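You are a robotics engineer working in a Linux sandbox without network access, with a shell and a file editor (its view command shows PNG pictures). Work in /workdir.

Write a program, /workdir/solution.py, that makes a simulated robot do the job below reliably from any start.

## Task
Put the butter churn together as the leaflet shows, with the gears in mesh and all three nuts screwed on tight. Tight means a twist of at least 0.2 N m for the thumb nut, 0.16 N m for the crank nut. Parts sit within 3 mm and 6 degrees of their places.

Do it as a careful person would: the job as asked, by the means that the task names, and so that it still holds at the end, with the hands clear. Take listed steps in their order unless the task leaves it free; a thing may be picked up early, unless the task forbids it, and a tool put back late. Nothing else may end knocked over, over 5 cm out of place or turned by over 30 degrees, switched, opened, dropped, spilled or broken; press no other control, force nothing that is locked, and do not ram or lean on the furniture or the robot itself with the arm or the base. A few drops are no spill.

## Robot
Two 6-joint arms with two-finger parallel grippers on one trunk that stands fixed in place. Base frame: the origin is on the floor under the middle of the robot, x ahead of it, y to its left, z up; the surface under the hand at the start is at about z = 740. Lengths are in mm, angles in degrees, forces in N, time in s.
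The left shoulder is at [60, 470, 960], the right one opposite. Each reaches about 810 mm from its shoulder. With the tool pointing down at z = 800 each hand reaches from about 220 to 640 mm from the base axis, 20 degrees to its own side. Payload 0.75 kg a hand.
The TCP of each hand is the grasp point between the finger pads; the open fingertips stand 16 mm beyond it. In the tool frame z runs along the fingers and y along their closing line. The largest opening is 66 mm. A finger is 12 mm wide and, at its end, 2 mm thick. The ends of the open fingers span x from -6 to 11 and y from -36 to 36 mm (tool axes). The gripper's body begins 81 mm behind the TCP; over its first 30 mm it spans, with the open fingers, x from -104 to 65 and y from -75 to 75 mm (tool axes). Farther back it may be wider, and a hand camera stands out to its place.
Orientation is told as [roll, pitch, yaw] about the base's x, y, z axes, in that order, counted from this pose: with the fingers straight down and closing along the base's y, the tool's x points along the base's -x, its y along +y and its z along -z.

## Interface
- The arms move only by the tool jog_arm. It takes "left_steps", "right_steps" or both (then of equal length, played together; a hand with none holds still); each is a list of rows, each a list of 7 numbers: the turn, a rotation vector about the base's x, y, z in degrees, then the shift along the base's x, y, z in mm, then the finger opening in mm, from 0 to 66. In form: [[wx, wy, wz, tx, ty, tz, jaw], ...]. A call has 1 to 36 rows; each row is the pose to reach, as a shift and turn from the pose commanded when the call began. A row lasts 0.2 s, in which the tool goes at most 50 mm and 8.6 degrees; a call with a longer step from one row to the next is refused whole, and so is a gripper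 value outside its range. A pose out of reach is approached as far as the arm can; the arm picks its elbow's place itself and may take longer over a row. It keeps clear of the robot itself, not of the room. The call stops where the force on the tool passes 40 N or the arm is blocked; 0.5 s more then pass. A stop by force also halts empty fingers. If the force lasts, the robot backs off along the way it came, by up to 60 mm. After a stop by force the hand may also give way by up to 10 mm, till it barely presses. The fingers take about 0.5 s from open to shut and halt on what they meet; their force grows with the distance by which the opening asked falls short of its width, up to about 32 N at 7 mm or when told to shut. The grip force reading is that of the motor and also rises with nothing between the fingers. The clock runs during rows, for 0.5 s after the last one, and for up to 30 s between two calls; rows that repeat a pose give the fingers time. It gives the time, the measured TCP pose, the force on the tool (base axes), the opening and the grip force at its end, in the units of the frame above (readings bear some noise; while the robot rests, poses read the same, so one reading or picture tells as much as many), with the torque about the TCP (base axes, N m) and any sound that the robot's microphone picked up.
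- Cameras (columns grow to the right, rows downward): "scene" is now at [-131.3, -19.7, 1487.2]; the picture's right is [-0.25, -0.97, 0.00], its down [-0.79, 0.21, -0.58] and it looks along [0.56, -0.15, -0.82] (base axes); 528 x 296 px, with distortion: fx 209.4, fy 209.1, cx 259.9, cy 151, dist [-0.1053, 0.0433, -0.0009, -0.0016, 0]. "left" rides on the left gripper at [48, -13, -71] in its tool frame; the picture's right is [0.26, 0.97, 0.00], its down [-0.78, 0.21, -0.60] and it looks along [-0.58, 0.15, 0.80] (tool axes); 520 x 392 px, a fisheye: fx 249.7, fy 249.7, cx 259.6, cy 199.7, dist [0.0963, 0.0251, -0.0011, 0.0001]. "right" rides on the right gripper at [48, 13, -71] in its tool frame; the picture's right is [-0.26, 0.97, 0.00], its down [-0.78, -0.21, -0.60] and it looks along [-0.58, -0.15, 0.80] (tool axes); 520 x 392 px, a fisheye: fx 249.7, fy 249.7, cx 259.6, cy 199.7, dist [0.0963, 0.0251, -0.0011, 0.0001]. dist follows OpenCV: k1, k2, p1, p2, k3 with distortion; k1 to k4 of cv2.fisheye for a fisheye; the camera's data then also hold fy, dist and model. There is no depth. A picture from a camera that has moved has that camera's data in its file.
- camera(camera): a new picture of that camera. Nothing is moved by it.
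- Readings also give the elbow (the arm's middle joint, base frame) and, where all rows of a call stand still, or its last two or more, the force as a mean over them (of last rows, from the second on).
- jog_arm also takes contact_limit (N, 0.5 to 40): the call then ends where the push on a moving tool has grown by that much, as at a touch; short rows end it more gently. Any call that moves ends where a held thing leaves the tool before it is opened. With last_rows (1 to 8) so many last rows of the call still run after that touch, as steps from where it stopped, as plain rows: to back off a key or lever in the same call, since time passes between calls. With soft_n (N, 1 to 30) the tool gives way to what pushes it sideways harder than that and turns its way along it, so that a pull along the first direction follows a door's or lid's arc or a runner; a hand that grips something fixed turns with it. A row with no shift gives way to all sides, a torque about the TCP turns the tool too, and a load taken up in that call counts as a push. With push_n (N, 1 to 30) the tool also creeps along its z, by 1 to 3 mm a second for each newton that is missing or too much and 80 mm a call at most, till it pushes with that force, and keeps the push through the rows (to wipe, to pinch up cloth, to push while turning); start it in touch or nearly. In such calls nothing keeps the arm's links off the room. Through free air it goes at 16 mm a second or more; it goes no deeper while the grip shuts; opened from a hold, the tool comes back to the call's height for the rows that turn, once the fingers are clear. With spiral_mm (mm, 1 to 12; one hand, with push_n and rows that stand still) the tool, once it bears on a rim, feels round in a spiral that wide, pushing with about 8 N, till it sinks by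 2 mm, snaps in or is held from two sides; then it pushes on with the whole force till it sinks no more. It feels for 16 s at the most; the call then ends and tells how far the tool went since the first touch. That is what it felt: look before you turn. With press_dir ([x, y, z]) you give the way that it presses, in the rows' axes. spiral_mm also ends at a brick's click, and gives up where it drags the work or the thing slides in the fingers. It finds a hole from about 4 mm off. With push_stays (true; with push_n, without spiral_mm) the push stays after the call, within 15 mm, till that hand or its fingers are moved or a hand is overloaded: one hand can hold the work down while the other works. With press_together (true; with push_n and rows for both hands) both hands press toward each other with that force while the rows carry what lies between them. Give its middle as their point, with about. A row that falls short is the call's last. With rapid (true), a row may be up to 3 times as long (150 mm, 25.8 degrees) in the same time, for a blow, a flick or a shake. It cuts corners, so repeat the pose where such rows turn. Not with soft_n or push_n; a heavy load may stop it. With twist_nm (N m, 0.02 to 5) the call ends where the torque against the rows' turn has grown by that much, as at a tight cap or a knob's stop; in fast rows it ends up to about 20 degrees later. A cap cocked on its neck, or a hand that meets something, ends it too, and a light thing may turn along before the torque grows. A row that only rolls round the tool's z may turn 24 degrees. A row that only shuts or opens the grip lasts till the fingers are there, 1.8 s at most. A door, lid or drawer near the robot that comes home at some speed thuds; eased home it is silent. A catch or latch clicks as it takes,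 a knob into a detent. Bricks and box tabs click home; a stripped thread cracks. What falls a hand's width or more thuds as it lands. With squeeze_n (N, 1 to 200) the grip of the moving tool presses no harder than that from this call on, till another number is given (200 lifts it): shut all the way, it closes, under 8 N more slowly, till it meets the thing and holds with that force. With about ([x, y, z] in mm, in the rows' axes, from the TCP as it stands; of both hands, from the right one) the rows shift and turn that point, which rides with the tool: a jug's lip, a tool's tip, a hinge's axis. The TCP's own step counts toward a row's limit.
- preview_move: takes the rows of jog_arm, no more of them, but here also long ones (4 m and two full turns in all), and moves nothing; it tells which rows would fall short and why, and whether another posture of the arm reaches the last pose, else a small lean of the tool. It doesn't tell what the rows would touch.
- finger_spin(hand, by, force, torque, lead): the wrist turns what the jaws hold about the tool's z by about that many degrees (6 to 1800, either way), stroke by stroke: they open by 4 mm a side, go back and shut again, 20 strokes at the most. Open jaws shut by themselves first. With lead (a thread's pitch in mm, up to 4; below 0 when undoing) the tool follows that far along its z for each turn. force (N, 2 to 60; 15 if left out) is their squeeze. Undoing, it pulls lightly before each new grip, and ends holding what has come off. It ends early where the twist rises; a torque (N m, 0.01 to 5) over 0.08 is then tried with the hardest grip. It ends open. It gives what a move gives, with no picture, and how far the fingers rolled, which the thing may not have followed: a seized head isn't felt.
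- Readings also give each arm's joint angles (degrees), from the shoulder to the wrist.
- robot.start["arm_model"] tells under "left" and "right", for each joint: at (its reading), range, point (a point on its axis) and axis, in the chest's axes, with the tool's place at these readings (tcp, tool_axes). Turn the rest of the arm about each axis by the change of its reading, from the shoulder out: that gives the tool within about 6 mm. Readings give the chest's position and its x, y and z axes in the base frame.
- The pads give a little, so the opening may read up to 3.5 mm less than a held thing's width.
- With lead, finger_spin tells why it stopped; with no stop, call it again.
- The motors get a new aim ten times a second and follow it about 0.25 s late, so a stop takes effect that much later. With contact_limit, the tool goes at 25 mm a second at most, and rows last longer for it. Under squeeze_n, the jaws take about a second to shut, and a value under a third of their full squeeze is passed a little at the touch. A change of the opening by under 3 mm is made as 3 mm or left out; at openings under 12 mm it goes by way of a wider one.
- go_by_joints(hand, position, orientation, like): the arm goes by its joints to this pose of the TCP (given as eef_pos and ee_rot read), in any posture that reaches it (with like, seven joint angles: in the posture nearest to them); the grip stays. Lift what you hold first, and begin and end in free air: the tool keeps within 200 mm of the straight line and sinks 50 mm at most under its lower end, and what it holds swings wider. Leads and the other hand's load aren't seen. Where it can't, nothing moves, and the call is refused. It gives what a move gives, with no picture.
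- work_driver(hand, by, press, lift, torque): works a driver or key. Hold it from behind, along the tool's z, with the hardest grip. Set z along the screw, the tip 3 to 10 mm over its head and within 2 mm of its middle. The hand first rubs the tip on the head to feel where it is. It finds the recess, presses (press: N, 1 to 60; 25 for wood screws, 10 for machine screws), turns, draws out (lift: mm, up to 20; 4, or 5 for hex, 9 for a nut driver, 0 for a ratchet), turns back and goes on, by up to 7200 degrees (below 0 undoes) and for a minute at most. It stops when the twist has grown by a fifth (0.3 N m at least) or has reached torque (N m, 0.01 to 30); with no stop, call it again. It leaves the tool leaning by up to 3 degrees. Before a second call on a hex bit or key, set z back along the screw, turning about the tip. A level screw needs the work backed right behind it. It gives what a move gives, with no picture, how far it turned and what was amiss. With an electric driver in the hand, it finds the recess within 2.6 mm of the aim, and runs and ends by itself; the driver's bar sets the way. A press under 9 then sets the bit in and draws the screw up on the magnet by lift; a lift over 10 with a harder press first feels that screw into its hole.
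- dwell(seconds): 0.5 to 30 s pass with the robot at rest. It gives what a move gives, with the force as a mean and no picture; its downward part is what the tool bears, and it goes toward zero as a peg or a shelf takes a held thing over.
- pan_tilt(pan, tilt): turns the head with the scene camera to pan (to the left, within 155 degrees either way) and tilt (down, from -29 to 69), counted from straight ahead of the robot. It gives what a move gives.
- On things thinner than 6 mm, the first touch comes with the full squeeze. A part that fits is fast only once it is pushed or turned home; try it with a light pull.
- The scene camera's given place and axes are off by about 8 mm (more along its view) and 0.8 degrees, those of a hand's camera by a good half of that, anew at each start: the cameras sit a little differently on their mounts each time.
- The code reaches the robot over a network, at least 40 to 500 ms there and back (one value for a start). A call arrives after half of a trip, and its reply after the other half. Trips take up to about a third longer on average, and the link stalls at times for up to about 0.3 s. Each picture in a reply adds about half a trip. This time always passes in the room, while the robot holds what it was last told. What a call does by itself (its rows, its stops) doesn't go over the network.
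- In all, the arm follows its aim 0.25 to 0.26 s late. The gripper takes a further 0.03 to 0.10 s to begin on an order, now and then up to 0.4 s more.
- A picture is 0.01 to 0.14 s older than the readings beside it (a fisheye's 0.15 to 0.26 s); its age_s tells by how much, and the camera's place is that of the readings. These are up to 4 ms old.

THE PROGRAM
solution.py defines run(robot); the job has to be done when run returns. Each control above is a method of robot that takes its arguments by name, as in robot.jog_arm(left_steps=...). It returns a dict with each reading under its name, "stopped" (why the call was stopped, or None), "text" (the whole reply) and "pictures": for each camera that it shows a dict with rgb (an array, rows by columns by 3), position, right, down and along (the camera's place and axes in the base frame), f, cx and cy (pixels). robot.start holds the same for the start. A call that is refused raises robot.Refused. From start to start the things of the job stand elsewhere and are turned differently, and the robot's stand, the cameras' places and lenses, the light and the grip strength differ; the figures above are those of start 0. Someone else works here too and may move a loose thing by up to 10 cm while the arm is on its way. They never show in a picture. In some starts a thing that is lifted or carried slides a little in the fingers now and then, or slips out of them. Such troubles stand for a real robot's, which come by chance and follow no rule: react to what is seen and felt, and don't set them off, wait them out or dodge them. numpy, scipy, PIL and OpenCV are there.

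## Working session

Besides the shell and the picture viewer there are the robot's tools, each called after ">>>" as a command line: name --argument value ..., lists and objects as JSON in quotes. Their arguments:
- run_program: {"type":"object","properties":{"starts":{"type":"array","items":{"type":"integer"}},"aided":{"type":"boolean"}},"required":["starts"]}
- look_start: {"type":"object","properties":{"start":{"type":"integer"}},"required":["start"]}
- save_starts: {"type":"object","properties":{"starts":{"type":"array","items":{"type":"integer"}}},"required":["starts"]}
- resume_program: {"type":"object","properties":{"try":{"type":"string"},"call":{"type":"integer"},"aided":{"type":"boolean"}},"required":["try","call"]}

Start 0 reads:
time_s: 0.0
left_eef_pos: [350.7, 27.0, 956.2]
left_ee_rot: [1.2, 0.8, -0.4]
left_ft_force: [0.0, -0.4, 0.3]
left_ft_torque: [0.02, 0.02, 0.01]
left_opening: 65.9
left_grasp_force: 0.1
left_joint angles: [56.7, 39.0, 0.0, 51.0, 0.0, 91.5, 56.3]
left_elbow: [189.1, 272.9, 1156.1]
right_eef_pos: [353.7, -271.5, 1032.8]
right_ee_rot: [-0.6, 1.0, 0.2]
right_ft_force: [-0.4, -0.6, -1.6]
right_ft_torque: [0.01, -0.02, 0.0]
right_opening: 65.9
right_grasp_force: 0.0
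right_joint angles: [34.0, 0.1, 0.0, 95.1, 0.1, 86.0, 33.8]
right_elbow: [108.9, -436.1, 1260.1]
chest position: [-0.0, 0.0, 960.0]
chest axes: [[1.0, -0.0004, 0.0], [0.0004, 1.0, 0.0], [0.0, 0.0, 1.0]]
head pan, tilt: [-14.6, 54.9]
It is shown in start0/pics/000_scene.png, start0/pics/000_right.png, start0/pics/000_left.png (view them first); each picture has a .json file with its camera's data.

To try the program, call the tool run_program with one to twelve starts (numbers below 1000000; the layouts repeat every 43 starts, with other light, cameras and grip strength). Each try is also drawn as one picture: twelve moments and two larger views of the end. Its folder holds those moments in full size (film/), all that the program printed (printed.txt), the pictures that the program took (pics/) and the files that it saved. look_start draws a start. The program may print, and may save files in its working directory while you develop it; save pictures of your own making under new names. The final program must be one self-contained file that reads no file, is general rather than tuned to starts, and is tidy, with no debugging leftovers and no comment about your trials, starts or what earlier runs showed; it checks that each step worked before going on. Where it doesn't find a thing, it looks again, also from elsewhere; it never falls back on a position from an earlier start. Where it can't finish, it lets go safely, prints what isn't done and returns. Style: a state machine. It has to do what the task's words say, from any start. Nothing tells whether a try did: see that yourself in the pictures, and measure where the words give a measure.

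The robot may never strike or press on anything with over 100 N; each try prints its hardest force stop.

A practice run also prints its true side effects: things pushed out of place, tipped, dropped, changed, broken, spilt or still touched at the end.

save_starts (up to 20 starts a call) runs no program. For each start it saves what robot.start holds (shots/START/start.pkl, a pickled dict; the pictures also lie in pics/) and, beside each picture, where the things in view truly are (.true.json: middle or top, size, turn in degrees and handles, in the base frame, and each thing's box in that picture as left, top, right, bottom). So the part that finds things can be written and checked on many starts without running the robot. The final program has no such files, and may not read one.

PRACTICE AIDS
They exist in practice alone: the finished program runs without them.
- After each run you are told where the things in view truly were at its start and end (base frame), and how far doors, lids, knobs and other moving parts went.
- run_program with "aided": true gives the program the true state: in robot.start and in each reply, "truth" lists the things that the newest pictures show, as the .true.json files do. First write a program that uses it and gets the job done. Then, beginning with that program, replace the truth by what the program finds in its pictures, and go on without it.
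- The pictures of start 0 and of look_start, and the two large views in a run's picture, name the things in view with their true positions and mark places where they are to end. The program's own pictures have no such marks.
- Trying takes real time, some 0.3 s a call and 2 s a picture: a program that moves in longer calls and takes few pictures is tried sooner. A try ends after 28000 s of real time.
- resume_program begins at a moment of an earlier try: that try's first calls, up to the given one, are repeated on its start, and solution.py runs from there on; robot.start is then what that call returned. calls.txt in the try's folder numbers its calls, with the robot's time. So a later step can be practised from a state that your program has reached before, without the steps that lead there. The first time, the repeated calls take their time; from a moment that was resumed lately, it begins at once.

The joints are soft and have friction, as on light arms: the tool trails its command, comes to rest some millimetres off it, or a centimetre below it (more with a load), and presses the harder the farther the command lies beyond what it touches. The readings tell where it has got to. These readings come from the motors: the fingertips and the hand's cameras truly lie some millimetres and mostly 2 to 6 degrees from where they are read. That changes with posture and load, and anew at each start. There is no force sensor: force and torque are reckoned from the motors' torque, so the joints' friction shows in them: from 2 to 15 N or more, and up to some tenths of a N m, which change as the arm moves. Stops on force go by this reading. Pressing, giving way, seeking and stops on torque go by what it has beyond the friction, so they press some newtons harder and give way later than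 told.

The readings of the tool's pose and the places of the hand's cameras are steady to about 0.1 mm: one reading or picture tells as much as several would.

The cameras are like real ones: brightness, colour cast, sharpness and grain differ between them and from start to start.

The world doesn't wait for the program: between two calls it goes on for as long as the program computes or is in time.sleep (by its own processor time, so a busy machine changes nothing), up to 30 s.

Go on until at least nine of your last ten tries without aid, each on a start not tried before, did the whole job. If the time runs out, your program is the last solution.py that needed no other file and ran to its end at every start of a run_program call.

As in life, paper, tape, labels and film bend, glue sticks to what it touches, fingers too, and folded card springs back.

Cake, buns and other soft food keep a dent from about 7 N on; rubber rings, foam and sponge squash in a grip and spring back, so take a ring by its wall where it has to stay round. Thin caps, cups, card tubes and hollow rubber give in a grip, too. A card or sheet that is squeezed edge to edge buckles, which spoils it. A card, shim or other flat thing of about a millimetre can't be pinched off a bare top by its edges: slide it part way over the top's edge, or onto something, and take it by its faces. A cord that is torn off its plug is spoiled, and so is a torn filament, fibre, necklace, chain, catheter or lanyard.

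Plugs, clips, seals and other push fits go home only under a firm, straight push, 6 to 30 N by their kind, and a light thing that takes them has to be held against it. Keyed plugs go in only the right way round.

```bash
cd /workdir; ls -laR . | head -50; nproc; free -g; python3 -V; pip list 2>/dev/null | head -50
```

```text
.:
total 16
drwxr-xr-x  4 agent agent 4096 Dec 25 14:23 .
drwxr-xr-x 22 root  root  4096 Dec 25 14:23 ..
drwxr-xr-x  2 agent agent 4096 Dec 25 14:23 pics
drwxr-xr-x  3 agent agent 4096 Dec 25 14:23 start0

./pics:
total 8
drwxr-xr-x 2 agent agent 4096 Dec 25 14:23 .
drwxr-xr-x 4 agent agent 4096 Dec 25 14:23 ..

./start0:
total 12
drwxr-xr-x 3 agent agent 4096 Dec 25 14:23 .
drwxr-xr-x 4 agent agent 4096 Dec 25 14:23 ..
drwxr-xr-x 2 agent agent 4096 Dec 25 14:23 pics

./start0/pics:
total 844
drwxr-xr-x 2 agent agent   4096 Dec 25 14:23 .
drwxr-xr-x 3 agent agent   4096 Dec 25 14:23 ..
-rw-r--r-- 1 agent agent    271 Jan  1  1970 000_left.json
-rw-r--r-- 1 agent agent 275637 Jan  1  1970 000_left.png
-rw-r--r-- 1 agent agent    272 Jan  1  1970 000_right.json
-rw-r--r-- 1 agent agent 301710 Jan  1  1970 000_right.png
-rw-r--r-- 1 agent agent    277 Jan  1  1970 000_scene.json
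-rw-r--r-- 1 agent agent 260553 Jan  1  1970 000_scene.png
2
               total        used        free      shared  buff/cache   available
Mem:               3           0           3           0           0           3
Swap:              0           0           0
Python 3.13.15
```

View /workdir/start0/pics/000_scene.png

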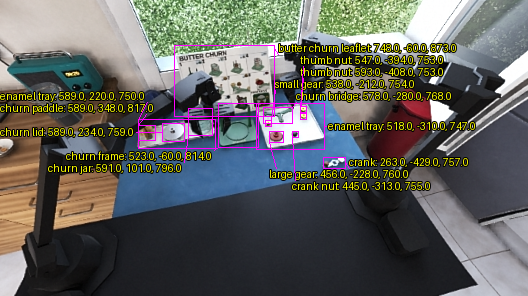

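View /workdir/start0/pics/000_right.png

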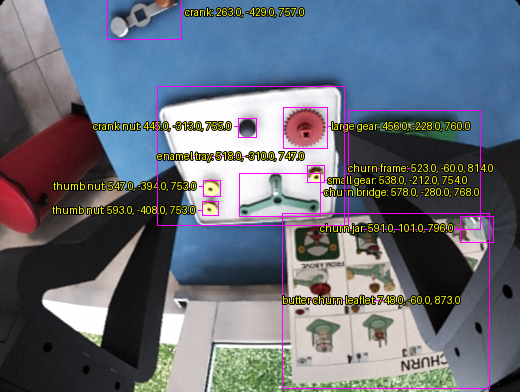

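View /workdir/start0/pics/000_left.png

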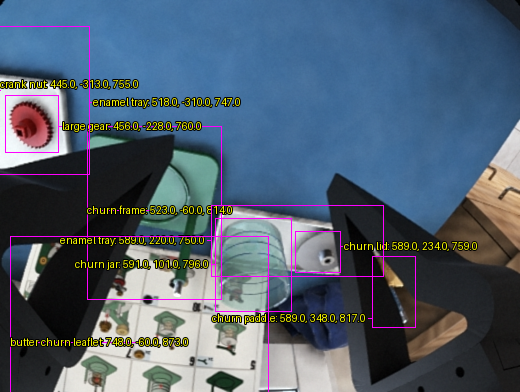

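>>> save_starts --starts '[0,1,2,3,4,5,6,7,8,9,10,11,12,13,14,15,16,17,18,19]'

```text
shots/0: start.pkl, pics/000_scene.true.json, pics/000_right.true.json, pics/000_left.true.json
shots/1: start.pkl, pics/000_scene.true.json, pics/000_right.true.json, pics/000_left.true.json
shots/2: start.pkl, pics/000_scene.true.json, pics/000_right.true.json, pics/000_left.true.json
shots/3: start.pkl, pics/000_scene.true.json, pics/000_right.true.json, pics/000_left.true.json
shots/4: start.pkl, pics/000_scene.true.json, pics/000_right.true.json, pics/000_left.true.json
shots/5: start.pkl, pics/000_scene.true.json, pics/000_right.true.json, pics/000_left.true.json
shots/6: start.pkl, pics/000_scene.true.json, pics/000_right.true.json, pics/000_left.true.json
shots/7: start.pkl, pics/000_scene.true.json, pics/000_right.true.json, pics/000_left.true.json
shots/8: start.pkl, pics/000_scene.true.json, pics/000_right.true.json, pics/000_left.true.json
shots/9: start.pkl, pics/000_scene.true.json, pics/000_right.true.json, pics/000_left.true.json
shots/10: start.pkl, pics/000_scene.true.json, pics/000_right.true.json, pics/000_left.true.json
shots/11: start.pkl, pics/000_scene.true.json, pics/000_right.true.json, pics/000_left.true.json
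shots/12: start.pkl, pics/000_scene.true.json, pics/000_right.true.json, pics/000_left.true.json
shots/13: start.pkl, pics/000_scene.true.json, pics/000_right.true.json, pics/000_left.true.json
shots/14: start.pkl, pics/000_scene.true.json, pics/000_right.true.json, pics/000_left.true.json
shots/15: start.pkl, pics/000_scene.true.json, pics/000_right.true.json, pics/000_left.true.json
shots/16: start.pkl, pics/000_scene.true.json, pics/000_right.true.json, pics/000_left.true.json
shots/17: start.pkl, pics/000_scene.true.json, pics/000_right.true.json, pics/000_left.true.json
shots/18: start.pkl, pics/000_scene.true.json, pics/000_right.true.json, pics/000_left.true.json
shots/19: start.pkl, pics/000_scene.true.json, pics/000_right.true.json, pics/000_left.true.json
```

```bash
cd /workdir; cat start0/pics/*.json; python3 -c "
import numpy, scipy, cv2, PIL; print(numpy.__version__, scipy.__version__, cv2.__version__, PIL.__version__)"; python3 -c "import matplotlib" ; python3 -c "import torch"; python3 -c "import sklearn"; which gcc g++ cc
```

```text
{"position": [304.2, 13.3, 1028.0], "right": [-0.2485, 0.9684, 0.0237], "down": [0.7857, 0.1871, 0.5896], "along": [0.5665, 0.1651, -0.8073], "f": 249.7, "cx": 259.6, "cy": 199.7, "fy": 249.7, "dist": [0.0963, 0.0251, -0.0011, 0.0001], "model": "fisheye", "age_s": 0.179}{"position": [306.3, -259.0, 1105.1], "right": [0.254, 0.9671, -0.0145], "down": [0.7868, -0.1979, 0.5847], "along": [0.5626, -0.16, -0.8111], "f": 249.7, "cx": 259.6, "cy": 199.7, "fy": 249.7, "dist": [0.0963, 0.0251, -0.0011, 0.0001], "model": "fisheye", "age_s": 0.244}{"position": [-131.3, -19.7, 1487.2], "right": [-0.2522, -0.9677, 0.0], "down": [-0.7916, 0.2063, -0.5752], "along": [0.5566, -0.1451, -0.818], "f": 209.4, "cx": 259.9, "cy": 151.0, "fy": 209.1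, "dist": [-0.1053, 0.0433, -0.0009, -0.0016, 0], "model": "radial", "age_s": 0.112}2.3.5 1.16.1 4.12.0 12.3.0Traceback (most recent call last):
  File "<string>", line 1, in <module>
    import matplotlib
ModuleNotFoundError: No module named 'matplotlib'
Traceback (most recent call last):
  File "<string>", line 1, in <module>
    import torch
ModuleNotFoundError: No module named 'torch'
Traceback (most recent call last):
  File "<string>", line 1, in <module>
    import sklearn
ModuleNotFoundError: No module named 'sklearn'
which: no gcc in (/usr/local/sbin:/usr/local/bin:/usr/sbin:/usr/bin:/sbin:/bin)
which: no g++ in (/usr/local/sbin:/usr/local/bin:/usr/sbin:/usr/bin:/sbin:/bin)
which: no cc in (/usr/local/sbin:/usr/local/bin:/usr/sbin:/usr/bin:/sbin:/bin)
```

```bash
cd /workdir; ls shots/0 shots/0/pics; cat shots/0/pics/000_scene.true.json; echo; python3 -c "
import pickle
s=pickle.load(open('shots/0/start.pkl','rb'))
for k,v in s.items():
    if k=='pictures':
        for c,p in v.items(): print(c,{a:(b.shape if a=='rgb' else b) for a,b in p.items()})
    else: print(k,repr(v))
"
```

```text
shots/0:
pics
start.pkl

shots/0/pics:
000_left.json
000_left.png
000_left.true.json
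000_right.json
000_right.png
000_right.true.json
000_scene.json
000_scene.png
000_scene.true.json
{"time_s": 0.0, "things": [{"name": "churn frame", "centre": [523.0, -60.0, 814.0], "size": [176.0, 140.0, 149.0], "yaw": -90.0, "tilt": 0, "foot_top_z": [740.0, 888.0], "box": [218, 103, 258, 147]}, {"name": "churn jar", "centre": [591.0, 101.0, 796.0], "size": [100.0, 98.0, 100.0], "yaw": -90.0, "tilt": 0, "foot_top_z": [746.0, 846.0], "box": [188, 108, 212, 135]}, {"name": "churn paddle", "centre": [589.0, 348.0, 817.0], "size": [68.0, 68.0, 141.0], "yaw": -90.0, "tilt": 0, "foot_top_z": [746.0, 887.0], "box": [138, 125, 155, 140]}, {"name": "churn lid", "centre": [589.0, 234.0, 759.0], "size": [102.0, 102.0, 27.0], "yaw": -90.0, "tilt": 0, "foot_top_z": [746.0, 773.0], "box": [162, 123, 184, 141]}, {"name": "churn bridge", "centre": [578.0, -280.0, 768.0], "size": [152.0, 87.0, 44.0], "yaw": -90.0, "tilt": 0, "foot_top_z": [746.0, 790.0], "box": [263, 107, 292, 123]}, {"name": "small gear", "centre": [538.0, -212.0, 754.0], "size": [28.0, 28.0, 17.0], "yaw": -90.0, "tilt": 0, "foot_top_z": [746.0, 763.0], "box": [265, 120, 271, 126]}, {"name": "large gear", "centre": [456.0, -228.0, 760.0], "size": [64.0, 63.0, 28.0], "yaw": -90.0, "tilt": 0, "foot_top_z": [746.0, 773.0], "box": [269, 131, 283, 142]}, {"name": "crank", "centre": [263.0, -429.0, 757.0], "size": [105.0, 30.0, 34.0], "yaw": 99.0, "tilt": 0, "foot_top_z": [740.0, 774.0], "box": [323, 157, 345, 168]}, {"name": "thumb nut", "centre": [593.0, -408.0, 753.0], "size": [27.0, 27.0, 15.0], "yaw": -90.0, "tilt": 0, "foot_top_z": [746.0, 761.0], "box": [300, 106, 306, 112]}, {"name": "thumb nut", "centre": [547.0, -394.0, 753.0], "size": [27.0, 27.0, 15.0], "yaw": 178.0, "tilt": 0, "foot_top_z": [746.0, 761.0], "box":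 [300, 113, 306, 119]}, {"name": "crank nut", "centre": [445.0, -313.0, 755.0], "size": [26.0, 26.0, 18.0], "yaw": 26.0, "tilt": 0, "foot_top_z": [746.0, 764.0], "box": [292, 131, 298, 137]}, {"name": "enamel tray", "centre": [518.0, -310.0, 747.0], "size": [270.0, 245.0, 14.0], "yaw": -90.0, "tilt": 0, "foot_top_z": [740.0, 754.0], "box": [256, 103, 324, 149]}, {"name": "enamel tray", "centre": [589.0, 220.0, 750.0], "size": [355.0, 118.0, 20.0], "yaw": -90.0, "tilt": 0, "foot_top_z": [740.0, 760.0], "box": [138, 119, 215, 148]}, {"name": "butter churn leaflet", "centre": [748.0, -60.0, 873.0], "size": [420.0, 193.0, 265.0], "yaw": -90.0, "tilt": 0, "foot_top_z": [740.0, 1005.0], "box": [174, 45, 274, 116]}]}
stopped None
text 'time_s: 0.0\nleft_eef_pos: [350.7, 27.0, 956.2]\nleft_ee_rot: [1.2, 0.8, -0.4]\nleft_ft_force: [0.0, -0.4, 0.3]\nleft_ft_torque: [0.02, 0.02, 0.01]\nleft_opening: 65.9\nleft_grasp_force: 0.1\nleft_joint angles: [56.7, 39.0, 0.0, 51.0, 0.0, 91.5, 56.3]\nleft_elbow: [189.1, 272.9, 1156.1]\nright_eef_pos: [353.7, -271.5, 1032.8]\nright_ee_rot: [-0.6, 1.0, 0.2]\nright_ft_force: [-0.4, -0.6, -1.6]\nright_ft_torque: [0.01, -0.02, 0.0]\nright_opening: 65.9\nright_grasp_force: 0.0\nright_joint angles: [34.0, 0.1, 0.0, 95.1, 0.1, 86.0, 33.8]\nright_elbow: [108.9, -436.1, 1260.1]\nchest position: [-0.0, 0.0, 960.0]\nchest axes: [[1.0, -0.0004, 0.0], [0.0004, 1.0, 0.0], [0.0, 0.0, 1.0]]\nhead pan, tilt: [-14.6, 54.9]'
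time_s 0.0
left_eef_pos [350.7, 27.0, 956.2]
left_ee_rot [1.2, 0.8, -0.4]
left_ft_force [0.0, -0.4, 0.3]
left_ft_torque [0.02, 0.02, 0.01]
left_opening 65.9
left_grasp_force 0.1
left_joint angles [56.7, 39.0, 0.0, 51.0, 0.0, 91.5, 56.3]
left_elbow [189.1, 272.9, 1156.1]
right_eef_pos [353.7, -271.5, 1032.8]
right_ee_rot [-0.6, 1.0, 0.2]
right_ft_force [-0.4, -0.6, -1.6]
right_ft_torque [0.01, -0.02, 0.0]
right_opening 65.9
right_grasp_force 0.0
right_joint angles [34.0, 0.1, 0.0, 95.1, 0.1, 86.0, 33.8]
right_elbow [108.9, -436.1, 1260.1]
chest position [-0.0, 0.0, 960.0]
chest axes [[1.0, -0.0004, 0.0], [0.0004, 1.0, 0.0], [0.0, 0.0, 1.0]]
head pan, tilt [-14.6, 54.9]
scene {'position': array([-131.3,  -19.7, 1487.2]), 'right': array([-0.2522, -0.9677,  0.    ]), 'down': array([-0.7916,  0.2063, -0.5752]), 'along': array([ 0.5566, -0.1451, -0.818 ]), 'f': 209.4, 'cx': 259.9, 'cy': 151.0, 'fy': 209.1, 'dist': array([-0.1053,  0.0433, -0.0009, -0.0016,  0.    ]), 'model': 'radial', 'age_s': 0.112, 'rgb': (296, 528, 3)}
right {'position': array([ 306.3, -259. , 1105.1]), 'right': array([ 0.254 ,  0.9671, -0.0145]), 'down': array([ 0.7868, -0.1979,  0.5847]), 'along': array([ 0.5626, -0.16  , -0.8111]), 'f': 249.7, 'cx': 259.6, 'cy': 199.7, 'fy': 249.7, 'dist': array([ 0.0963,  0.0251, -0.0011,  0.0001]), 'model': 'fisheye', 'age_s': 0.244, 'rgb': (392, 520, 3)}
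left {'position': array([ 304.2,   13.3, 1028. ]), 'right': array([-0.2485,  0.9684,  0.0237]), 'down': array([0.7857, 0.1871, 0.5896]), 'along': array([ 0.5665,  0.1651, -0.8073]), 'f': 249.7, 'cx': 259.6, 'cy': 199.7, 'fy': 249.7, 'dist': array([ 0.0963,  0.0251, -0.0011,  0.0001]), 'model': 'fisheye', 'age_s': 0.179, 'rgb': (392, 520, 3)}
arm_model {'left': {'at': [56.73, 38.97, 0.0, 51.02, 0.02, 91.46, 56.31], 'range': [[-175.0, 175.0], [-104.0, 70.0], [0.0, 0.0], [2.0, 178.0], [-175.0, 175.0], [-105.0, 126.0], [-175.0, 175.0]], 'point': [[60.0, 470.0, -48.1], [60.0, 470.0, 0.0], [60.0, 470.0, 0.0], [188.9, 273.5, 195.8], [298.6, 106.3, 195.8], [353.5, 22.7, 195.8], [352.0, 24.9, 91.1]], 'axis': [[0.0, 0.0, -1.0], [0.8361, 0.5487, 0.0], [0.0, 0.0, 0.0], [0.8361, 0.5487, 0.0], [-0.5487, 0.8361, -0.0001], [0.8361, 0.5487, -0.0004], [0.0142, -0.021, 0.9997]], 'slides': [False, False, False, False, False, False, False], 'tcp': [350.8, 26.9, -3.8], 'tool_axes': [[-0.9999, 0.0064, 0.0135], [0.0066, 0.9998, 0.0209], [-0.0134, 0.021, -0.9997]]}, 'right': {'at': [34.04, 0.07, 0.0, 95.13, 0.09, 85.96, 33.81], 'range': [[-175.0, 175.0], [-104.0, 70.0], [0.0, 0.0], [2.0, 178.0], [-175.0, 175.0], [-105.0, 126.0], [-175.0, 175.0]], 'point': [[60.0, -470.0, -48.0], [60.0, -470.0, 0.0], [60.0, -470.0, 0.0], [109.7, -436.4, 299.9], [274.7, -324.9, 281.8], [357.2, -269.2, 272.7], [355.4, -270.2, 168.0]], 'axis': [[0.0, 0.0, 1.0], [-0.5598, 0.8286, 0.0], [0.0, 0.0, 0.0], [-0.5598, 0.8286, 0.0], [0.8252, 0.5575, -0.0906], [-0.5597, 0.8287, 0.0016], [-0.0177, -0.01, -0.9998]], 'slides': [False, False, False, False, False, False, False], 'tcp': [353.8, -271.2, 73.0], 'tool_axes': [[-0.9999, -0.0031, 0.0169], [-0.0032, 0.9999, -0.01], [-0.0169, -0.01, -0.9998]]}}
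```

>>> look_start --start 1

```text
time_s: 0.0
left_eef_pos: [342.2, 698.4, 1048.0]
left_ee_rot: [-0.9, 1.2, 0.0]
left_ft_force: [-1.3, 0.0, 0.4]
left_ft_torque: [0.01, -0.02, 0.01]
left_opening: 66.0
left_grasp_force: 0.2
left_joint angles: [-39.0, 1.7, 0.0, 90.3, -0.1, 89.6, -38.9]
left_elbow: [114.1, 513.1, 1258.1]
right_eef_pos: [370.6, -192.2, 1014.8]
right_ee_rot: [-0.7, 0.8, 0.3]
right_ft_force: [0.2, -0.5, 0.0]
right_ft_torque: [0.03, -0.01, 0.0]
right_opening: 66.0
right_grasp_force: 0.0
right_joint angles: [41.8, 12.3, 0.0, 82.6, 0.0, 86.2, 41.5]
right_elbow: [151.1, -388.9, 1240.0]
chest position: [-0.1, -0.0, 960.0]
chest axes: [[1.0, -0.0004, 0.0], [0.0004, 1.0, 0.0], [0.0, 0.0, 1.0]]
head pan, tilt: [9.1, 47.3]
pictures: runs/002_start1/pics/000_scene.png, runs/002_start1/pics/000_right.png, runs/002_start1/pics/000_left.png
```

```bash
cd /workdir; python3 -c "
import json
for s in range(20):
    d={}
    for c in ['scene','left','right']:
        for t in json.load(open(f'shots/{s}/pics/000_{c}.true.json'))['things']:
            d[(t['name'],tuple(t['centre']))]=t
    print('---',s)
    for k,t in sorted(d.items()): print('  ',t['name'],t['centre'],t['size'],t['yaw'],t['tilt'],t['foot_top_z'])
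" | head -170
python3 -c "
from PIL import Image
W=Image.new('RGB',(528*3,296*4))
for s in range(12): W.paste(Image.open(f'shots/{s}/pics/000_scene.png'),(528*(s%3),296*(s//3)))
W.save('pics/scenes.png')"
```

```text
--- 0
   butter churn leaflet [748.0, -60.0, 873.0] [420.0, 193.0, 265.0] -90.0 0 [740.0, 1005.0]
   churn bridge [578.0, -280.0, 768.0] [152.0, 87.0, 44.0] -90.0 0 [746.0, 790.0]
   churn frame [523.0, -60.0, 814.0] [176.0, 140.0, 149.0] -90.0 0 [740.0, 888.0]
   churn jar [591.0, 101.0, 796.0] [100.0, 98.0, 100.0] -90.0 0 [746.0, 846.0]
   churn lid [589.0, 234.0, 759.0] [102.0, 102.0, 27.0] -90.0 0 [746.0, 773.0]
   churn paddle [589.0, 348.0, 817.0] [68.0, 68.0, 141.0] -90.0 0 [746.0, 887.0]
   crank [263.0, -429.0, 757.0] [105.0, 30.0, 34.0] 99.0 0 [740.0, 774.0]
   crank nut [445.0, -313.0, 755.0] [26.0, 26.0, 18.0] 26.0 0 [746.0, 764.0]
   enamel tray [518.0, -310.0, 747.0] [270.0, 245.0, 14.0] -90.0 0 [740.0, 754.0]
   enamel tray [589.0, 220.0, 750.0] [355.0, 118.0, 20.0] -90.0 0 [740.0, 760.0]
   large gear [456.0, -228.0, 760.0] [64.0, 63.0, 28.0] -90.0 0 [746.0, 773.0]
   small gear [538.0, -212.0, 754.0] [28.0, 28.0, 17.0] -90.0 0 [746.0, 763.0]
   thumb nut [547.0, -394.0, 753.0] [27.0, 27.0, 15.0] 178.0 0 [746.0, 761.0]
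   thumb nut [593.0, -408.0, 753.0] [27.0, 27.0, 15.0] -90.0 0 [746.0, 761.0]
--- 1
   churn bridge [578.0, -180.0, 768.0] [152.0, 87.0, 44.0] -90.0 0 [746.0, 790.0]
   churn frame [523.0, 40.0, 814.0] [176.0, 140.0, 149.0] -90.0 0 [740.0, 888.0]
   churn jar [574.0, 249.0, 796.0] [100.0, 98.0, 100.0] -93.0 0 [746.0, 846.0]
   churn lid [579.0, 382.0, 759.0] [102.0, 102.0, 27.0] -93.0 0 [746.0, 773.0]
   churn paddle [542.0, 495.0, 817.0] [68.0, 68.0, 141.0] -16.0 0 [746.0, 887.0]
   coffee jug [627.0, 700.0, 975.0] [129.0, 90.0, 150.0] 0.0 0 [900.0, 1050.0]
   crank [295.0, -279.0, 757.0] [105.0, 30.0, 34.0] -155.0 0 [740.0, 774.0]
   crank nut [501.0, -221.0, 755.0] [26.0, 26.0, 18.0] -45.0 0 [746.0, 764.0]
   enamel tray [518.0, -210.0, 747.0] [270.0, 245.0, 14.0] -90.0 0 [740.0, 754.0]
   large gear [456.0, -128.0, 760.0] [64.0, 63.0, 28.0] -90.0 0 [746.0, 773.0]Traceback (most recent call last):
  File "<string>", line 9, in <module>
    for k,t in sorted(d.items()): print('  ',t['name'],t['centre'],t['size'],t['yaw'],t['tilt'],t['foot_top_z'])
                                                                   ~^^^^^^^^
KeyError: 'size'
```

View /workdir/pics/scenes.png

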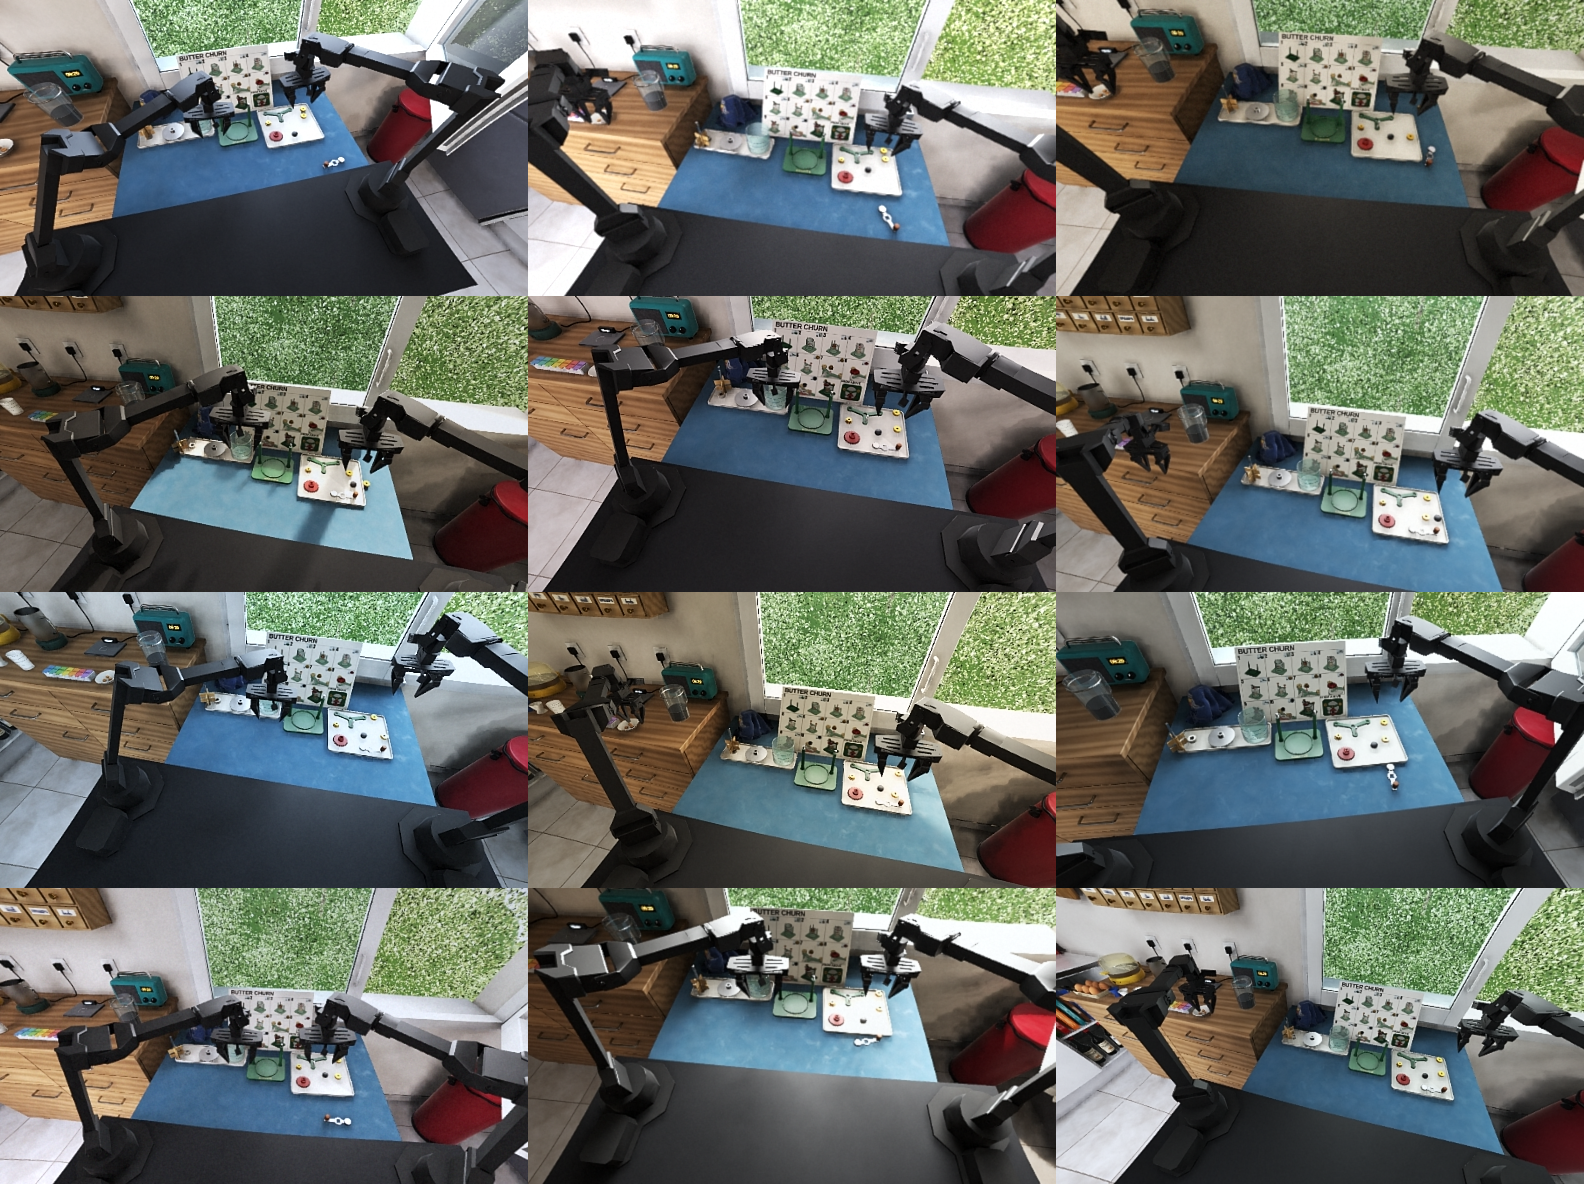

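```bash
cd /workdir; mkdir -p tools; cat > tools/tab.py <<'E'
import json,sys,pickle,os
for s in map(int,sys.argv[1:]):
    d={}
    for c in ['scene','left','right']:
        for t in json.load(open(f'shots/{s}/pics/000_{c}.true.json'))['things']:
            if 'centre' in t: d[(t['name'],tuple(t['centre']))]=t
    st=pickle.load(open(f'shots/{s}/start.pkl','rb'))
    o=[]
    for k,t in sorted(d.items()):
        n=t['name'].replace('churn ','').replace('butter ','').replace('enamel ','')
        if n in('frame','jar','lid','paddle','bridge','small gear','large gear','crank','crank nut','thumb nut','tray'):
            o.append(f"{n[:2]+n[-1]}({t['centre'][0]:.0f},{t['centre'][1]:.0f},{t.get('yaw',0):.0f})")
    print(s,' '.join(o))
E
python3 tools/tab.py $(seq 0 19); python3 - <<'E'
import json
names=set()
for s in range(20):
    for c in ['scene','left','right']:
        for t in json.load(open(f'/workdir/shots/{s}/pics/000_{c}.true.json'))['things']:
            if t['name'] not in names and 'size' not in t: print(t)
            names.add(t['name'])
print(names)
E
```

```text
0 bre(578,-280,-90) fre(523,-60,-90) jar(591,101,-90) lid(589,234,-90) pae(589,348,-90) crk(263,-429,99) crt(445,-313,26) try(518,-310,-90) try(589,220,-90) lar(456,-228,-90) smr(538,-212,-90) tht(547,-394,178) tht(593,-408,-90)
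1 bre(578,-180,-90) fre(523,40,-90) jar(574,249,-93) lid(579,382,-93) pae(542,495,-16) crk(295,-279,-155) crt(501,-221,-45) try(518,-210,-90) lar(456,-128,-90) smr(538,-112,-90) tht(569,-300,-85) tht(619,-298,31)
2 bre(578,-180,-90) fre(523,40,-90) jar(591,201,-90) lid(589,334,-90) pae(589,448,-90) crk(421,-377,158) crt(498,-230,-90) try(517,-210,-90) lar(456,-128,-90) smr(538,-112,-90) tht(505,-310,-2) tht(679,-383,-98)
3 bre(578,-130,-90) fre(523,90,-90) jar(591,251,-90) lid(589,384,-90) pae(544,533,-136) crk(433,-208,-90) crt(492,-252,68) try(518,-160,-90) lar(456,-78,-90) smr(538,-62,-90) tht(510,-310,169) tht(551,-240,-176)
4 bre(578,-180,-90) fre(523,40,-90) jar(591,201,-90) lid(589,334,-90) pae(615,443,105) crk(433,-258,-90) crt(498,-230,-90) try(518,-210,-90) try(589,320,-90) lar(456,-128,-90) smr(538,-112,-90) tht(528,-308,-90) tht(619,-312,-112)
5 bre(578,-180,-90) fre(523,40,-90) jar(591,201,-90) lid(589,334,-90) pae(558,442,-4) crk(433,-258,-90) crt(499,-320,-96) try(518,-210,-90) lar(456,-128,-90) smr(538,-112,-90) tht(496,-276,-24) tht(595,-294,-84)
6 bre(578,-280,-90) fre(540,-66,-87) jar(591,101,-90) lid(589,234,-90) pae(566,383,-163) crk(433,-358,-90) crt(498,-330,-90) try(518,-310,-90) try(589,220,-90) lar(456,-228,-90) smr(538,-212,-90) tht(509,-421,-143) tht(615,-390,-65)
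7 bre(578,-180,-90) fre(523,40,-90) jar(591,201,-90) lid(589,334,-90) pae(589,448,-90) crk(433,-258,-90) crt(498,-230,-90) lar(456,-128,-90) smr(538,-112,-90) tht(480,-287,-98) tht(597,-316,20)
8 bre(578,-230,-90) fre(523,-10,-90) jar(591,151,-90) lid(589,284,-90) pae(543,430,-133) crk(342,-318,173) crt(480,-288,-66) try(518,-260,-90) lar(456,-178,-90) smr(538,-162,-90) tht(504,-338,17) tht(593,-358,-90)
9 bre(578,-180,-90) fre(523,40,-90) jar(591,201,-90) lid(589,334,-90) pae(553,484,37) crk(282,-252,87) crt(498,-230,-90) try(518,-210,-90) try(589,320,-90) lar(456,-128,-90) smr(538,-112,-90) tht(494,-288,8) tht(593,-308,-90)
10 bre(578,-180,-90) fre(523,40,-90) jar(591,201,-90) lid(589,334,-90) pae(566,449,0) crk(367,-243,-75) crt(458,-234,66) try(518,-210,-90) try(589,320,-90) lar(456,-128,-90) smr(538,-112,-90) tht(528,-308,-90) tht(613,-315,0)
11 bre(578,-280,-90) fre(523,-60,-90) jar(592,101,-90) lid(596,243,17) pae(577,369,-36) crk(433,-358,-90) crt(498,-330,-90) try(518,-310,-90) lar(456,-228,-90) smr(538,-212,-90) tht(528,-408,-90) tht(617,-413,-70)
12 bre(578,-280,-90) fre(523,-60,-90) jar(591,101,-90) lid(589,234,-90) pae(556,384,-63) crk(320,-415,-65) crt(459,-374,-83) try(518,-310,-90) try(589,220,-90) lar(456,-228,-90) smr(538,-212,-90) tht(467,-419,-5) tht(613,-408,-22)
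13 bre(578,-180,-90) fre(523,40,-90) jar(591,201,-90) lid(589,334,-90) pae(564,460,-1) crk(330,-237,152) crt(474,-202,18) try(518,-210,-90) lar(456,-128,-90) smr(538,-112,-90) tht(519,-316,-67) tht(621,-319,-67)
14 bre(578,-180,-90) fre(523,40,-90) jar(591,201,-90) lid(589,334,-90) pae(589,448,-90) crk(274,-255,110) crt(488,-258,-140) try(518,-210,-90) lar(456,-128,-90) smr(538,-112,-90) tht(556,-292,61) tht(615,-303,-123)
15 bre(578,-280,-90) fre(523,-60,-90) jar(562,147,-92) lid(564,280,-92) pae(568,394,-92) crk(294,-324,64) crt(494,-395,-74) try(518,-310,-90) try(564,266,-92) lar(456,-228,-90) smr(455,-292,158) tht(456,-350,-171) tht(647,-459,2)
16 bre(578,-230,-90) fre(522,-18,-91) jar(591,151,-90) lid(589,284,-90) pae(566,420,134) crk(433,-308,-90) crt(498,-280,-90) try(518,-260,-90) try(589,270,-90) lar(456,-178,-90) smr(538,-162,-90) tht(528,-358,-90) tht(593,-358,-90)
17 bre(578,-180,-90) fre(521,39,-91) jar(572,247,-91) lid(571,380,-91) pae(531,488,175) crk(286,-226,91) crt(498,-230,-90) try(518,-210,-90) lar(456,-128,-90) smr(538,-112,-90) tht(483,-323,125) tht(619,-303,-33)
18 bre(578,-180,-90) fre(523,40,-90) jar(591,201,-90) lid(589,334,-90) pae(624,483,176) crk(298,-234,-108) crt(482,-287,-112) try(518,-210,-90) lar(456,-128,-90) smr(538,-112,-90) tht(480,-226,-88) tht(593,-308,-90)
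19 bre(578,-180,-90) fre(523,40,-90) jar(591,201,-90) lid(589,334,-90) pae(593,472,-82) crk(279,-237,-69) crt(497,-250,-107) try(518,-210,-90) try(589,320,-90) lar(456,-128,-90) smr(538,-112,-90) tht(528,-308,-90) tht(621,-313,-174)
{'name': 'right buffet top drawer', 'centre': [575.0, 900.0, 776.0], 'handles': [[390.0, 900.0, 808.0]], 'moves': 'slides', 'axis': [-1.0, 0.0, 0.0], 'now': 0.0, 'shut_open': [0.0, 290.0], 'box': [32, 135, 148, 166]}
{'name': 'radio volume knob', 'centre': [749.0, 688.0, 956.0], 'handles': [[747.0, 688.0, 956.0]], 'moves': 'turns', 'axis': [1.0, 0.0, 0.0], 'pivot': [757.0, 688.0, 956.0], 'now': 0.0, 'shut_open': [0.0, 270.0], 'box': [140, 75, 148, 82]}
{'name': 'radio tuning knob', 'centre': [749.0, 641.0, 956.0], 'handles': [[747.0, 641.0, 956.0]], 'moves': 'turns', 'axis': [1.0, 0.0, 0.0], 'pivot': [757.0, 641.0, 956.0], 'now': 0.0, 'shut_open': [0.0, 270.0], 'box': [128, 43, 136, 51]}
{'crank nut', 'enamel tray', 'coffee jug', 'crank', 'small gear', 'thumb nut', 'churn jar', 'churn paddle', 'radio volume knob', 'right buffet top drawer', 'radio tuning knob', 'butter churn leaflet', 'churn frame', 'churn lid', 'tablet dish', 'large gear', 'churn bridge'}
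```

```bash
cd /workdir; mkdir -p dev; cat > dev/base0.py <<'E'
import numpy as np, cv2, pickle, json
from scipy.spatial.transform import Rotation as Rot
R0 = np.diag([-1.0, 1.0, -1.0])
def rpy(r): return Rot.from_euler('xyz', r, degrees=True).as_matrix() @ R0
def torpy(R): return Rot.from_matrix(R @ R0).as_euler('xyz', degrees=True)
def rv(v): return Rot.from_rotvec(np.asarray(v, float), degrees=True).as_matrix()
def logr(R): return Rot.from_matrix(R).as_rotvec(degrees=True)
class Bot:
    def __init__(s, robot):
        s.r = robot; s.last = robot.start; s.n = 0; s.log = []
        s.cmd = {h: s.pose(h) for h in ('left', 'right')}
        s.jaw = {h: 66.0 for h in ('left', 'right')}
    def pose(s, h):
        return np.array(s.last[h + '_eef_pos'], float), rpy(s.last[h + '_ee_rot'])
    def move(s, h, p, R=None, jaw=None, step=40, rstep=8, hold=0, **kw):
        p0, Ra = s.cmd[h]
        R = Ra if R is None else R
        if jaw is not None: s.jaw[h] = jaw
        d = np.array(p, float) - p0; w = logr(R @ Ra.T)
        n = int(max(1, np.ceil(np.linalg.norm(d) / step), np.ceil(np.linalg.norm(w) / rstep)))
        rows = [list(w * k / n) + list(d * k / n) + [s.jaw[h]] for k in range(1, n + 1)]
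        rows += [rows[-1]] * hold
        rows = [[float(x) for x in r] for r in rows]
        s.last = s.r.jog_arm(**{h + '_steps': rows}, **kw)
        s.cmd[h] = (np.array(p, float), R)
        s.log.append(dict(kind='move', h=h, cmd=s.cmd[h], rep={k: v for k, v in s.last.items() if k != 'pictures'}))
        if s.last['stopped']: print('STOP', s.last['stopped'])
        return s.last
    def pic(s, c):
        r = s.r.camera(camera=c)
        s.log.append(dict(kind='pic', c=c, pic=r['pictures'][c], rep={k: v for k, v in r.items() if k != 'pictures'}, state={k: v for k, v in s.last.items() if k != 'pictures'}))
        return r['pictures'][c]
    def save(s):
        pickle.dump(s.log, open('log.pkl', 'wb'))
CAM = {'left': (np.array([48, -13, -71.]), np.array([[.26, .97, 0], [-.78, .21, -.6], [-.58, .15, .8]]).T),
       'right': (np.array([48, 13, -71.]), np.array([[-.26, .97, 0], [-.78, -.21, -.6], [-.58, -.15, .8]]).T)}
def truth(rep, name):
    return [t for t in rep['truth'] if t['name'] == name] if isinstance(rep['truth'], list) else [t for t in rep['truth']['things'] if t['name'] == name]
E
cat > dev/e1.py <<'E'
def run(robot):
    b = Bot(robot)
    print(robot.start.keys()); print(str(robot.start['truth'])[:300])
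    r = b.move('left', [350, 330, 1000], rpy([0, 0, 0]))
    print(r['text']); print(r.keys(), r['pictures'].keys())
    fy = -60
    b.move('right', [400, -200, 1030], rpy([0, 0, 0]))
    b.move('right', [480, fy, 1000], rpy([0, -30, 10]))
    b.pic('right')
    for z, x in ((1000, 600), (930, 585)):
        for y in (120, 0, -120):
            r = b.move('right', [x, fy + y, z], rpy([0, -30, 14]))
            print(r['right_eef_pos'], r['right_ee_rot'], r['right_joint angles'], r['right_ft_force'])
            b.pic('right')
        b.move('right', [550, fy - 120, z], rpy([0, -30, 14]))
        b.move('right', [550, fy + 120, z], rpy([0, -30, 14]))
    print(r['text'])
    b.save()
E
cat dev/base0.py dev/e1.py > solution.py
```

```text
(no output)
```

>>> run_program --starts '[0]' --aided true

```text
start 0: the program ran to its end; ended at 23 s after 20 calls; force stops 0; side effects: none; picture: runs/003_start0/film.png
truly, at the start (base frame, mm): churn frame middle [523.0, -60.0, 814.0], turned -90.0 degrees; churn jar middle [591.0, 101.0, 796.0], turned -90.0 degrees; churn paddle middle [589.0, 348.0, 817.0], turned -90.0 degrees; churn lid middle [589.0, 234.0, 759.0], turned -90.0 degrees; churn bridge middle [578.0, -280.0, 768.0], turned -90.0 degrees; small gear middle [538.0, -212.0, 754.0], turned -90.0 degrees; large gear middle [456.0, -228.0, 760.0], turned -90.0 degrees; crank middle [263.0, -429.0, 757.0], turned 99.0 degrees; thumb nut middle [593.0, -408.0, 753.0], turned -90.0 degrees; thumb nut middle [547.0, -394.0, 753.0], turned 178.0 degrees; crank nut middle [445.0, -313.0, 755.0], turned 26.0 degrees; enamel tray middle [518.0, -310.0, 747.0], turned -90.0 degrees; enamel tray middle [589.0, 220.0, 750.0], turned -90.0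 degrees; butter churn leaflet middle [748.0, -60.0, 873.0], turned -90.0 degrees
truly, at the end (base frame, mm): churn frame middle [523.0, -60.0, 814.0], turned -90.0 degrees; churn jar middle [591.0, 101.0, 796.0], turned -90.0 degrees; churn paddle middle [589.0, 348.0, 817.0], turned -90.0 degrees; churn lid middle [589.0, 234.0, 759.0], turned -90.0 degrees; churn bridge middle [578.0, -280.0, 768.0], turned -90.0 degrees; small gear middle [538.0, -212.0, 754.0], turned -90.0 degrees; large gear middle [456.0, -228.0, 760.0], turned -90.0 degrees; crank middle [263.0, -429.0, 757.0], turned 99.0 degrees; thumb nut middle [593.0, -408.0, 753.0], turned -90.0 degrees; thumb nut middle [547.0, -394.0, 753.0], turned 178.0 degrees; crank nut middle [445.0, -313.0, 755.0], turned 26.0 degrees; butter churn leaflet middle [748.0, -60.0, 873.0], turned -90.0 degrees; enamel tray middle [589.0, 220.0, 750.0], turned -90.0 degrees; enamel tray middle [518.0, -310.0, 747.0], turned -90.0 degrees; coffee jug middle [627.0, 600.0, 975.0], turned 0.0 degrees; radio tuning knob middle [749.0, 541.0, 956.0], turned to 0.0 degrees (shut 0.0, open 270.0)
truly, parts that move: radio tuning knob turns from 0 (shut) to 270 (open) degrees: 0 at the start, 0 to 0 on the way, 0 at the end
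 [6.3, -3.6, 0.8]
left_ft_torque: [-0.01, -0.12, 0.07]
left_opening: 65.9
left_grasp_force: 0.0
left_joint angles: [25.5, -5.4, 0.0, 106.9, 0.5, 78.2, 25.6]
left_elbow: [87.9, 456.8, 1263.9]
right_eef_pos: [354.1, -271.1, 1032.8]
right_ee_rot: [-0.5, 0.9, 0.2]
right_ft_force: [2.8, 1.4, 1.4]
right_ft_torque: [-0.04, 0.1, 0.02]
right_opening: 65.9
right_grasp_force: 0.0
right_joint angles: [34.0, 0.1, 0.0, 95.2, 0.1, 85.8, 33.8]
right_elbow: [110.1, -436.1, 1259.8]
left joints allow a turn about the tool's z of: [200.0, -150.0]
chest position: [-0.0, 0.0, 960.0]
chest axes: [[1.0, 0.0, 0.0], [0.0, 1.0, 0.0], [0.0, 0.0, 1.0]]
head pan, tilt: [-14.6, 54.9]
dict_keys(['stopped', 'text', 'time_s', 'left_eef_pos', 'left_ee_rot', 'left_ft_force', 'left_ft_torque', 'left_opening', 'left_grasp_force', 'left_joint angles', 'left_elbow', 'right_eef_pos', 'right_ee_rot', 'right_ft_force', 'right_ft_torque', 'right_opening', 'right_grasp_force', 'right_joint angles', 'right_elbow', "left joints allow a turn about the tool's z of", 'chest position', 'chest axes', 'head pan, tilt', 'truth', 'pictures']) dict_keys([])
[524.4, -14.5, 990.9] [-0.3, -29.7, 11.9] [49.9, 57.5, 0.0, 14.4, -18.1, 84.4, 35.9] [-3.9, -3.9, 0.7]
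[526.2, -136.9, 984.3] [-0.6, -29.0, 11.6] [40.4, 27.1, 0.0, 70.7, -16.6, 57.7, 34.7] [9.7, 8.5, 0.7]
[524.9, -254.4, 988.1] [-0.1, -29.0, 11.5] [28.0, 13.6, 0.0, 90.8, -10.7, 48.1, 21.7] [9.1, 5.1, 0.5]
[508.6, -18.7, 928.0] [-0.1, -30.0, 12.1] [50.8, 45.8, 0.0, 49.0, -20.7, 62.7, 44.7] [0.3, 1.9, 3.8]
[510.4, -135.6, 917.6] [-0.6, -29.0, 11.6] [41.8, 28.2, 0.0, 82.0, -20.5, 46.4, 41.4] [8.0, 7.6, -1.1]
[509.4, -254.8, 921.1] [-0.1, -29.1, 11.6] [29.0, 15.6, 0.0, 101.6, -14.6, 35.8, 27.2] [6.2, 4.6, -2.1]
time_s: 19.7
left_eef_pos: [351.6, 328.8, 1004.2]
left_ee_rot: [-0.6, 0.1, 0.2]
left_ft_force: [3.1, -2.7, 0.0]
left_ft_torque: [0.03, -0.04, 0.03]
left_opening: 65.9
left_grasp_force: 0.0
left_joint angles: [25.4, -5.7, 0.0, 107.3, 0.7, 78.3, 25.5]
left_elbow: [87.0, 457.2, 1264.0]
right_eef_pos: [509.4, -254.8, 921.1]
right_ee_rot: [-0.1, -29.1, 11.6]
right_ft_force: [6.2, 4.6, -2.1]
right_ft_torque: [-0.01, 0.06, -0.07]
right_opening: 65.9
right_grasp_force: 0.0
right_joint angles: [29.0, 15.6, 0.0, 101.6, -14.6, 35.8, 27.2]
right_elbow: [181.0, -403.0, 1232.8]
right joints allow a turn about the tool's z of: [150.0, -200.0]
chest position: [-0.0, 0.0, 960.0]
chest axes: [[1.0, 0.0, 0.0], [0.0, 1.0, 0.0], [0.0, 0.0, 1.0]]
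head pan, tilt: [-14.6, 54.9]
```

```bash
cd /workdir; ls runs/003_start0 runs/003_start0/pics; cat runs/003_start0/calls.txt | cut -c1-200 | head -8; head -20 runs/003_start0/printed.txt | cut -c1-300
cat > tools/mont.py <<'E'
import sys
from PIL import Image
# usage: mont.py out cols scale rot files...
out,cols,sc,rot=sys.argv[1],int(sys.argv[2]),float(sys.argv[3]),int(sys.argv[4])
ims=[Image.open(f).convert('RGB').rotate(rot,expand=True) for f in sys.argv[5:]]
ims=[i.resize((int(i.width*sc),int(i.height*sc)),Image.LANCZOS) for i in ims]
w=max(i.width for i in ims);h=max(i.height for i in ims)
W=Image.new('RGB',(w*cols,h*((len(ims)+cols-1)//cols)))
for k,i in enumerate(ims): W.paste(i,(w*(k%cols),h*(k//cols)))
W.save(out)
E
python3 tools/mont.py pics/m.png 3 1 180 $(ls runs/003_start0/pics/*right.png | tail -7)
```

```text
runs/003_start0:
calls.txt
film
film.png
log.pkl
pics
printed.txt
solution.py

runs/003_start0/pics:
000_left.json
000_left.png
000_right.json
000_right.png
000_scene.json
000_scene.png
005_right.json
005_right.png
007_right.json
007_right.png
009_right.json
009_right.png
012_right.json
012_right.png
016_right.json
016_right.png
019_right.json
019_right.png
021_right.json
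021_right.png
1 2.3 s jog_arm
2 3.7 s jog_arm
3 5.5 s jog_arm
4 5.7 s camera
5 7.5 s jog_arm
6 7.7 s camera
7 9.5 s jog_arm
8 9.8 s camera
dict_keys(['stopped', 'text', 'time_s', 'left_eef_pos', 'left_ee_rot', 'left_ft_force', 'left_ft_torque', 'left_opening', 'left_grasp_force', 'left_joint angles', 'left_elbow', 'right_eef_pos', 'right_ee_rot', 'right_ft_force', 'right_ft_torque', 'right_opening', 'right_grasp_force', 'right_joint an
[{'name': 'churn frame', 'centre': [523.0, -60.0, 814.0], 'size': [176.0, 140.0, 149.0], 'yaw': -90.0, 'tilt': 0, 'foot_top_z': [740.0, 888.0]}, {'name': 'churn jar', 'centre': [591.0, 101.0, 796.0], 'size': [100.0, 98.0, 100.0], 'yaw': -90.0, 'tilt': 0, 'foot_top_z': [746.0, 846.0]}, {'name': 'chur
time_s: 2.3
left_eef_pos: [353.5, 328.1, 1004.2]
left_ee_rot: [-0.6, 0.0, 0.3]
left_ft_force: [6.3, -3.6, 0.8]
left_ft_torque: [-0.01, -0.12, 0.07]
left_opening: 65.9
left_grasp_force: 0.0
left_joint angles: [25.5, -5.4, 0.0, 106.9, 0.5, 78.2, 25.6]
left_elbow: [87.9, 456.8, 1263.9]
right_eef_pos: [354.1, -271.1, 1032.8]
right_ee_rot: [-0.5, 0.9, 0.2]
right_ft_force: [2.8, 1.4, 1.4]
right_ft_torque: [-0.04, 0.1, 0.02]
right_opening: 65.9
right_grasp_force: 0.0
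right_joint angles: [34.0, 0.1, 0.0, 95.2, 0.1, 85.8, 33.8]
right_elbow: [110.1, -436.1, 1259.8]
left joints allow a turn about the tool's z of: [200.0, -150.0]
```

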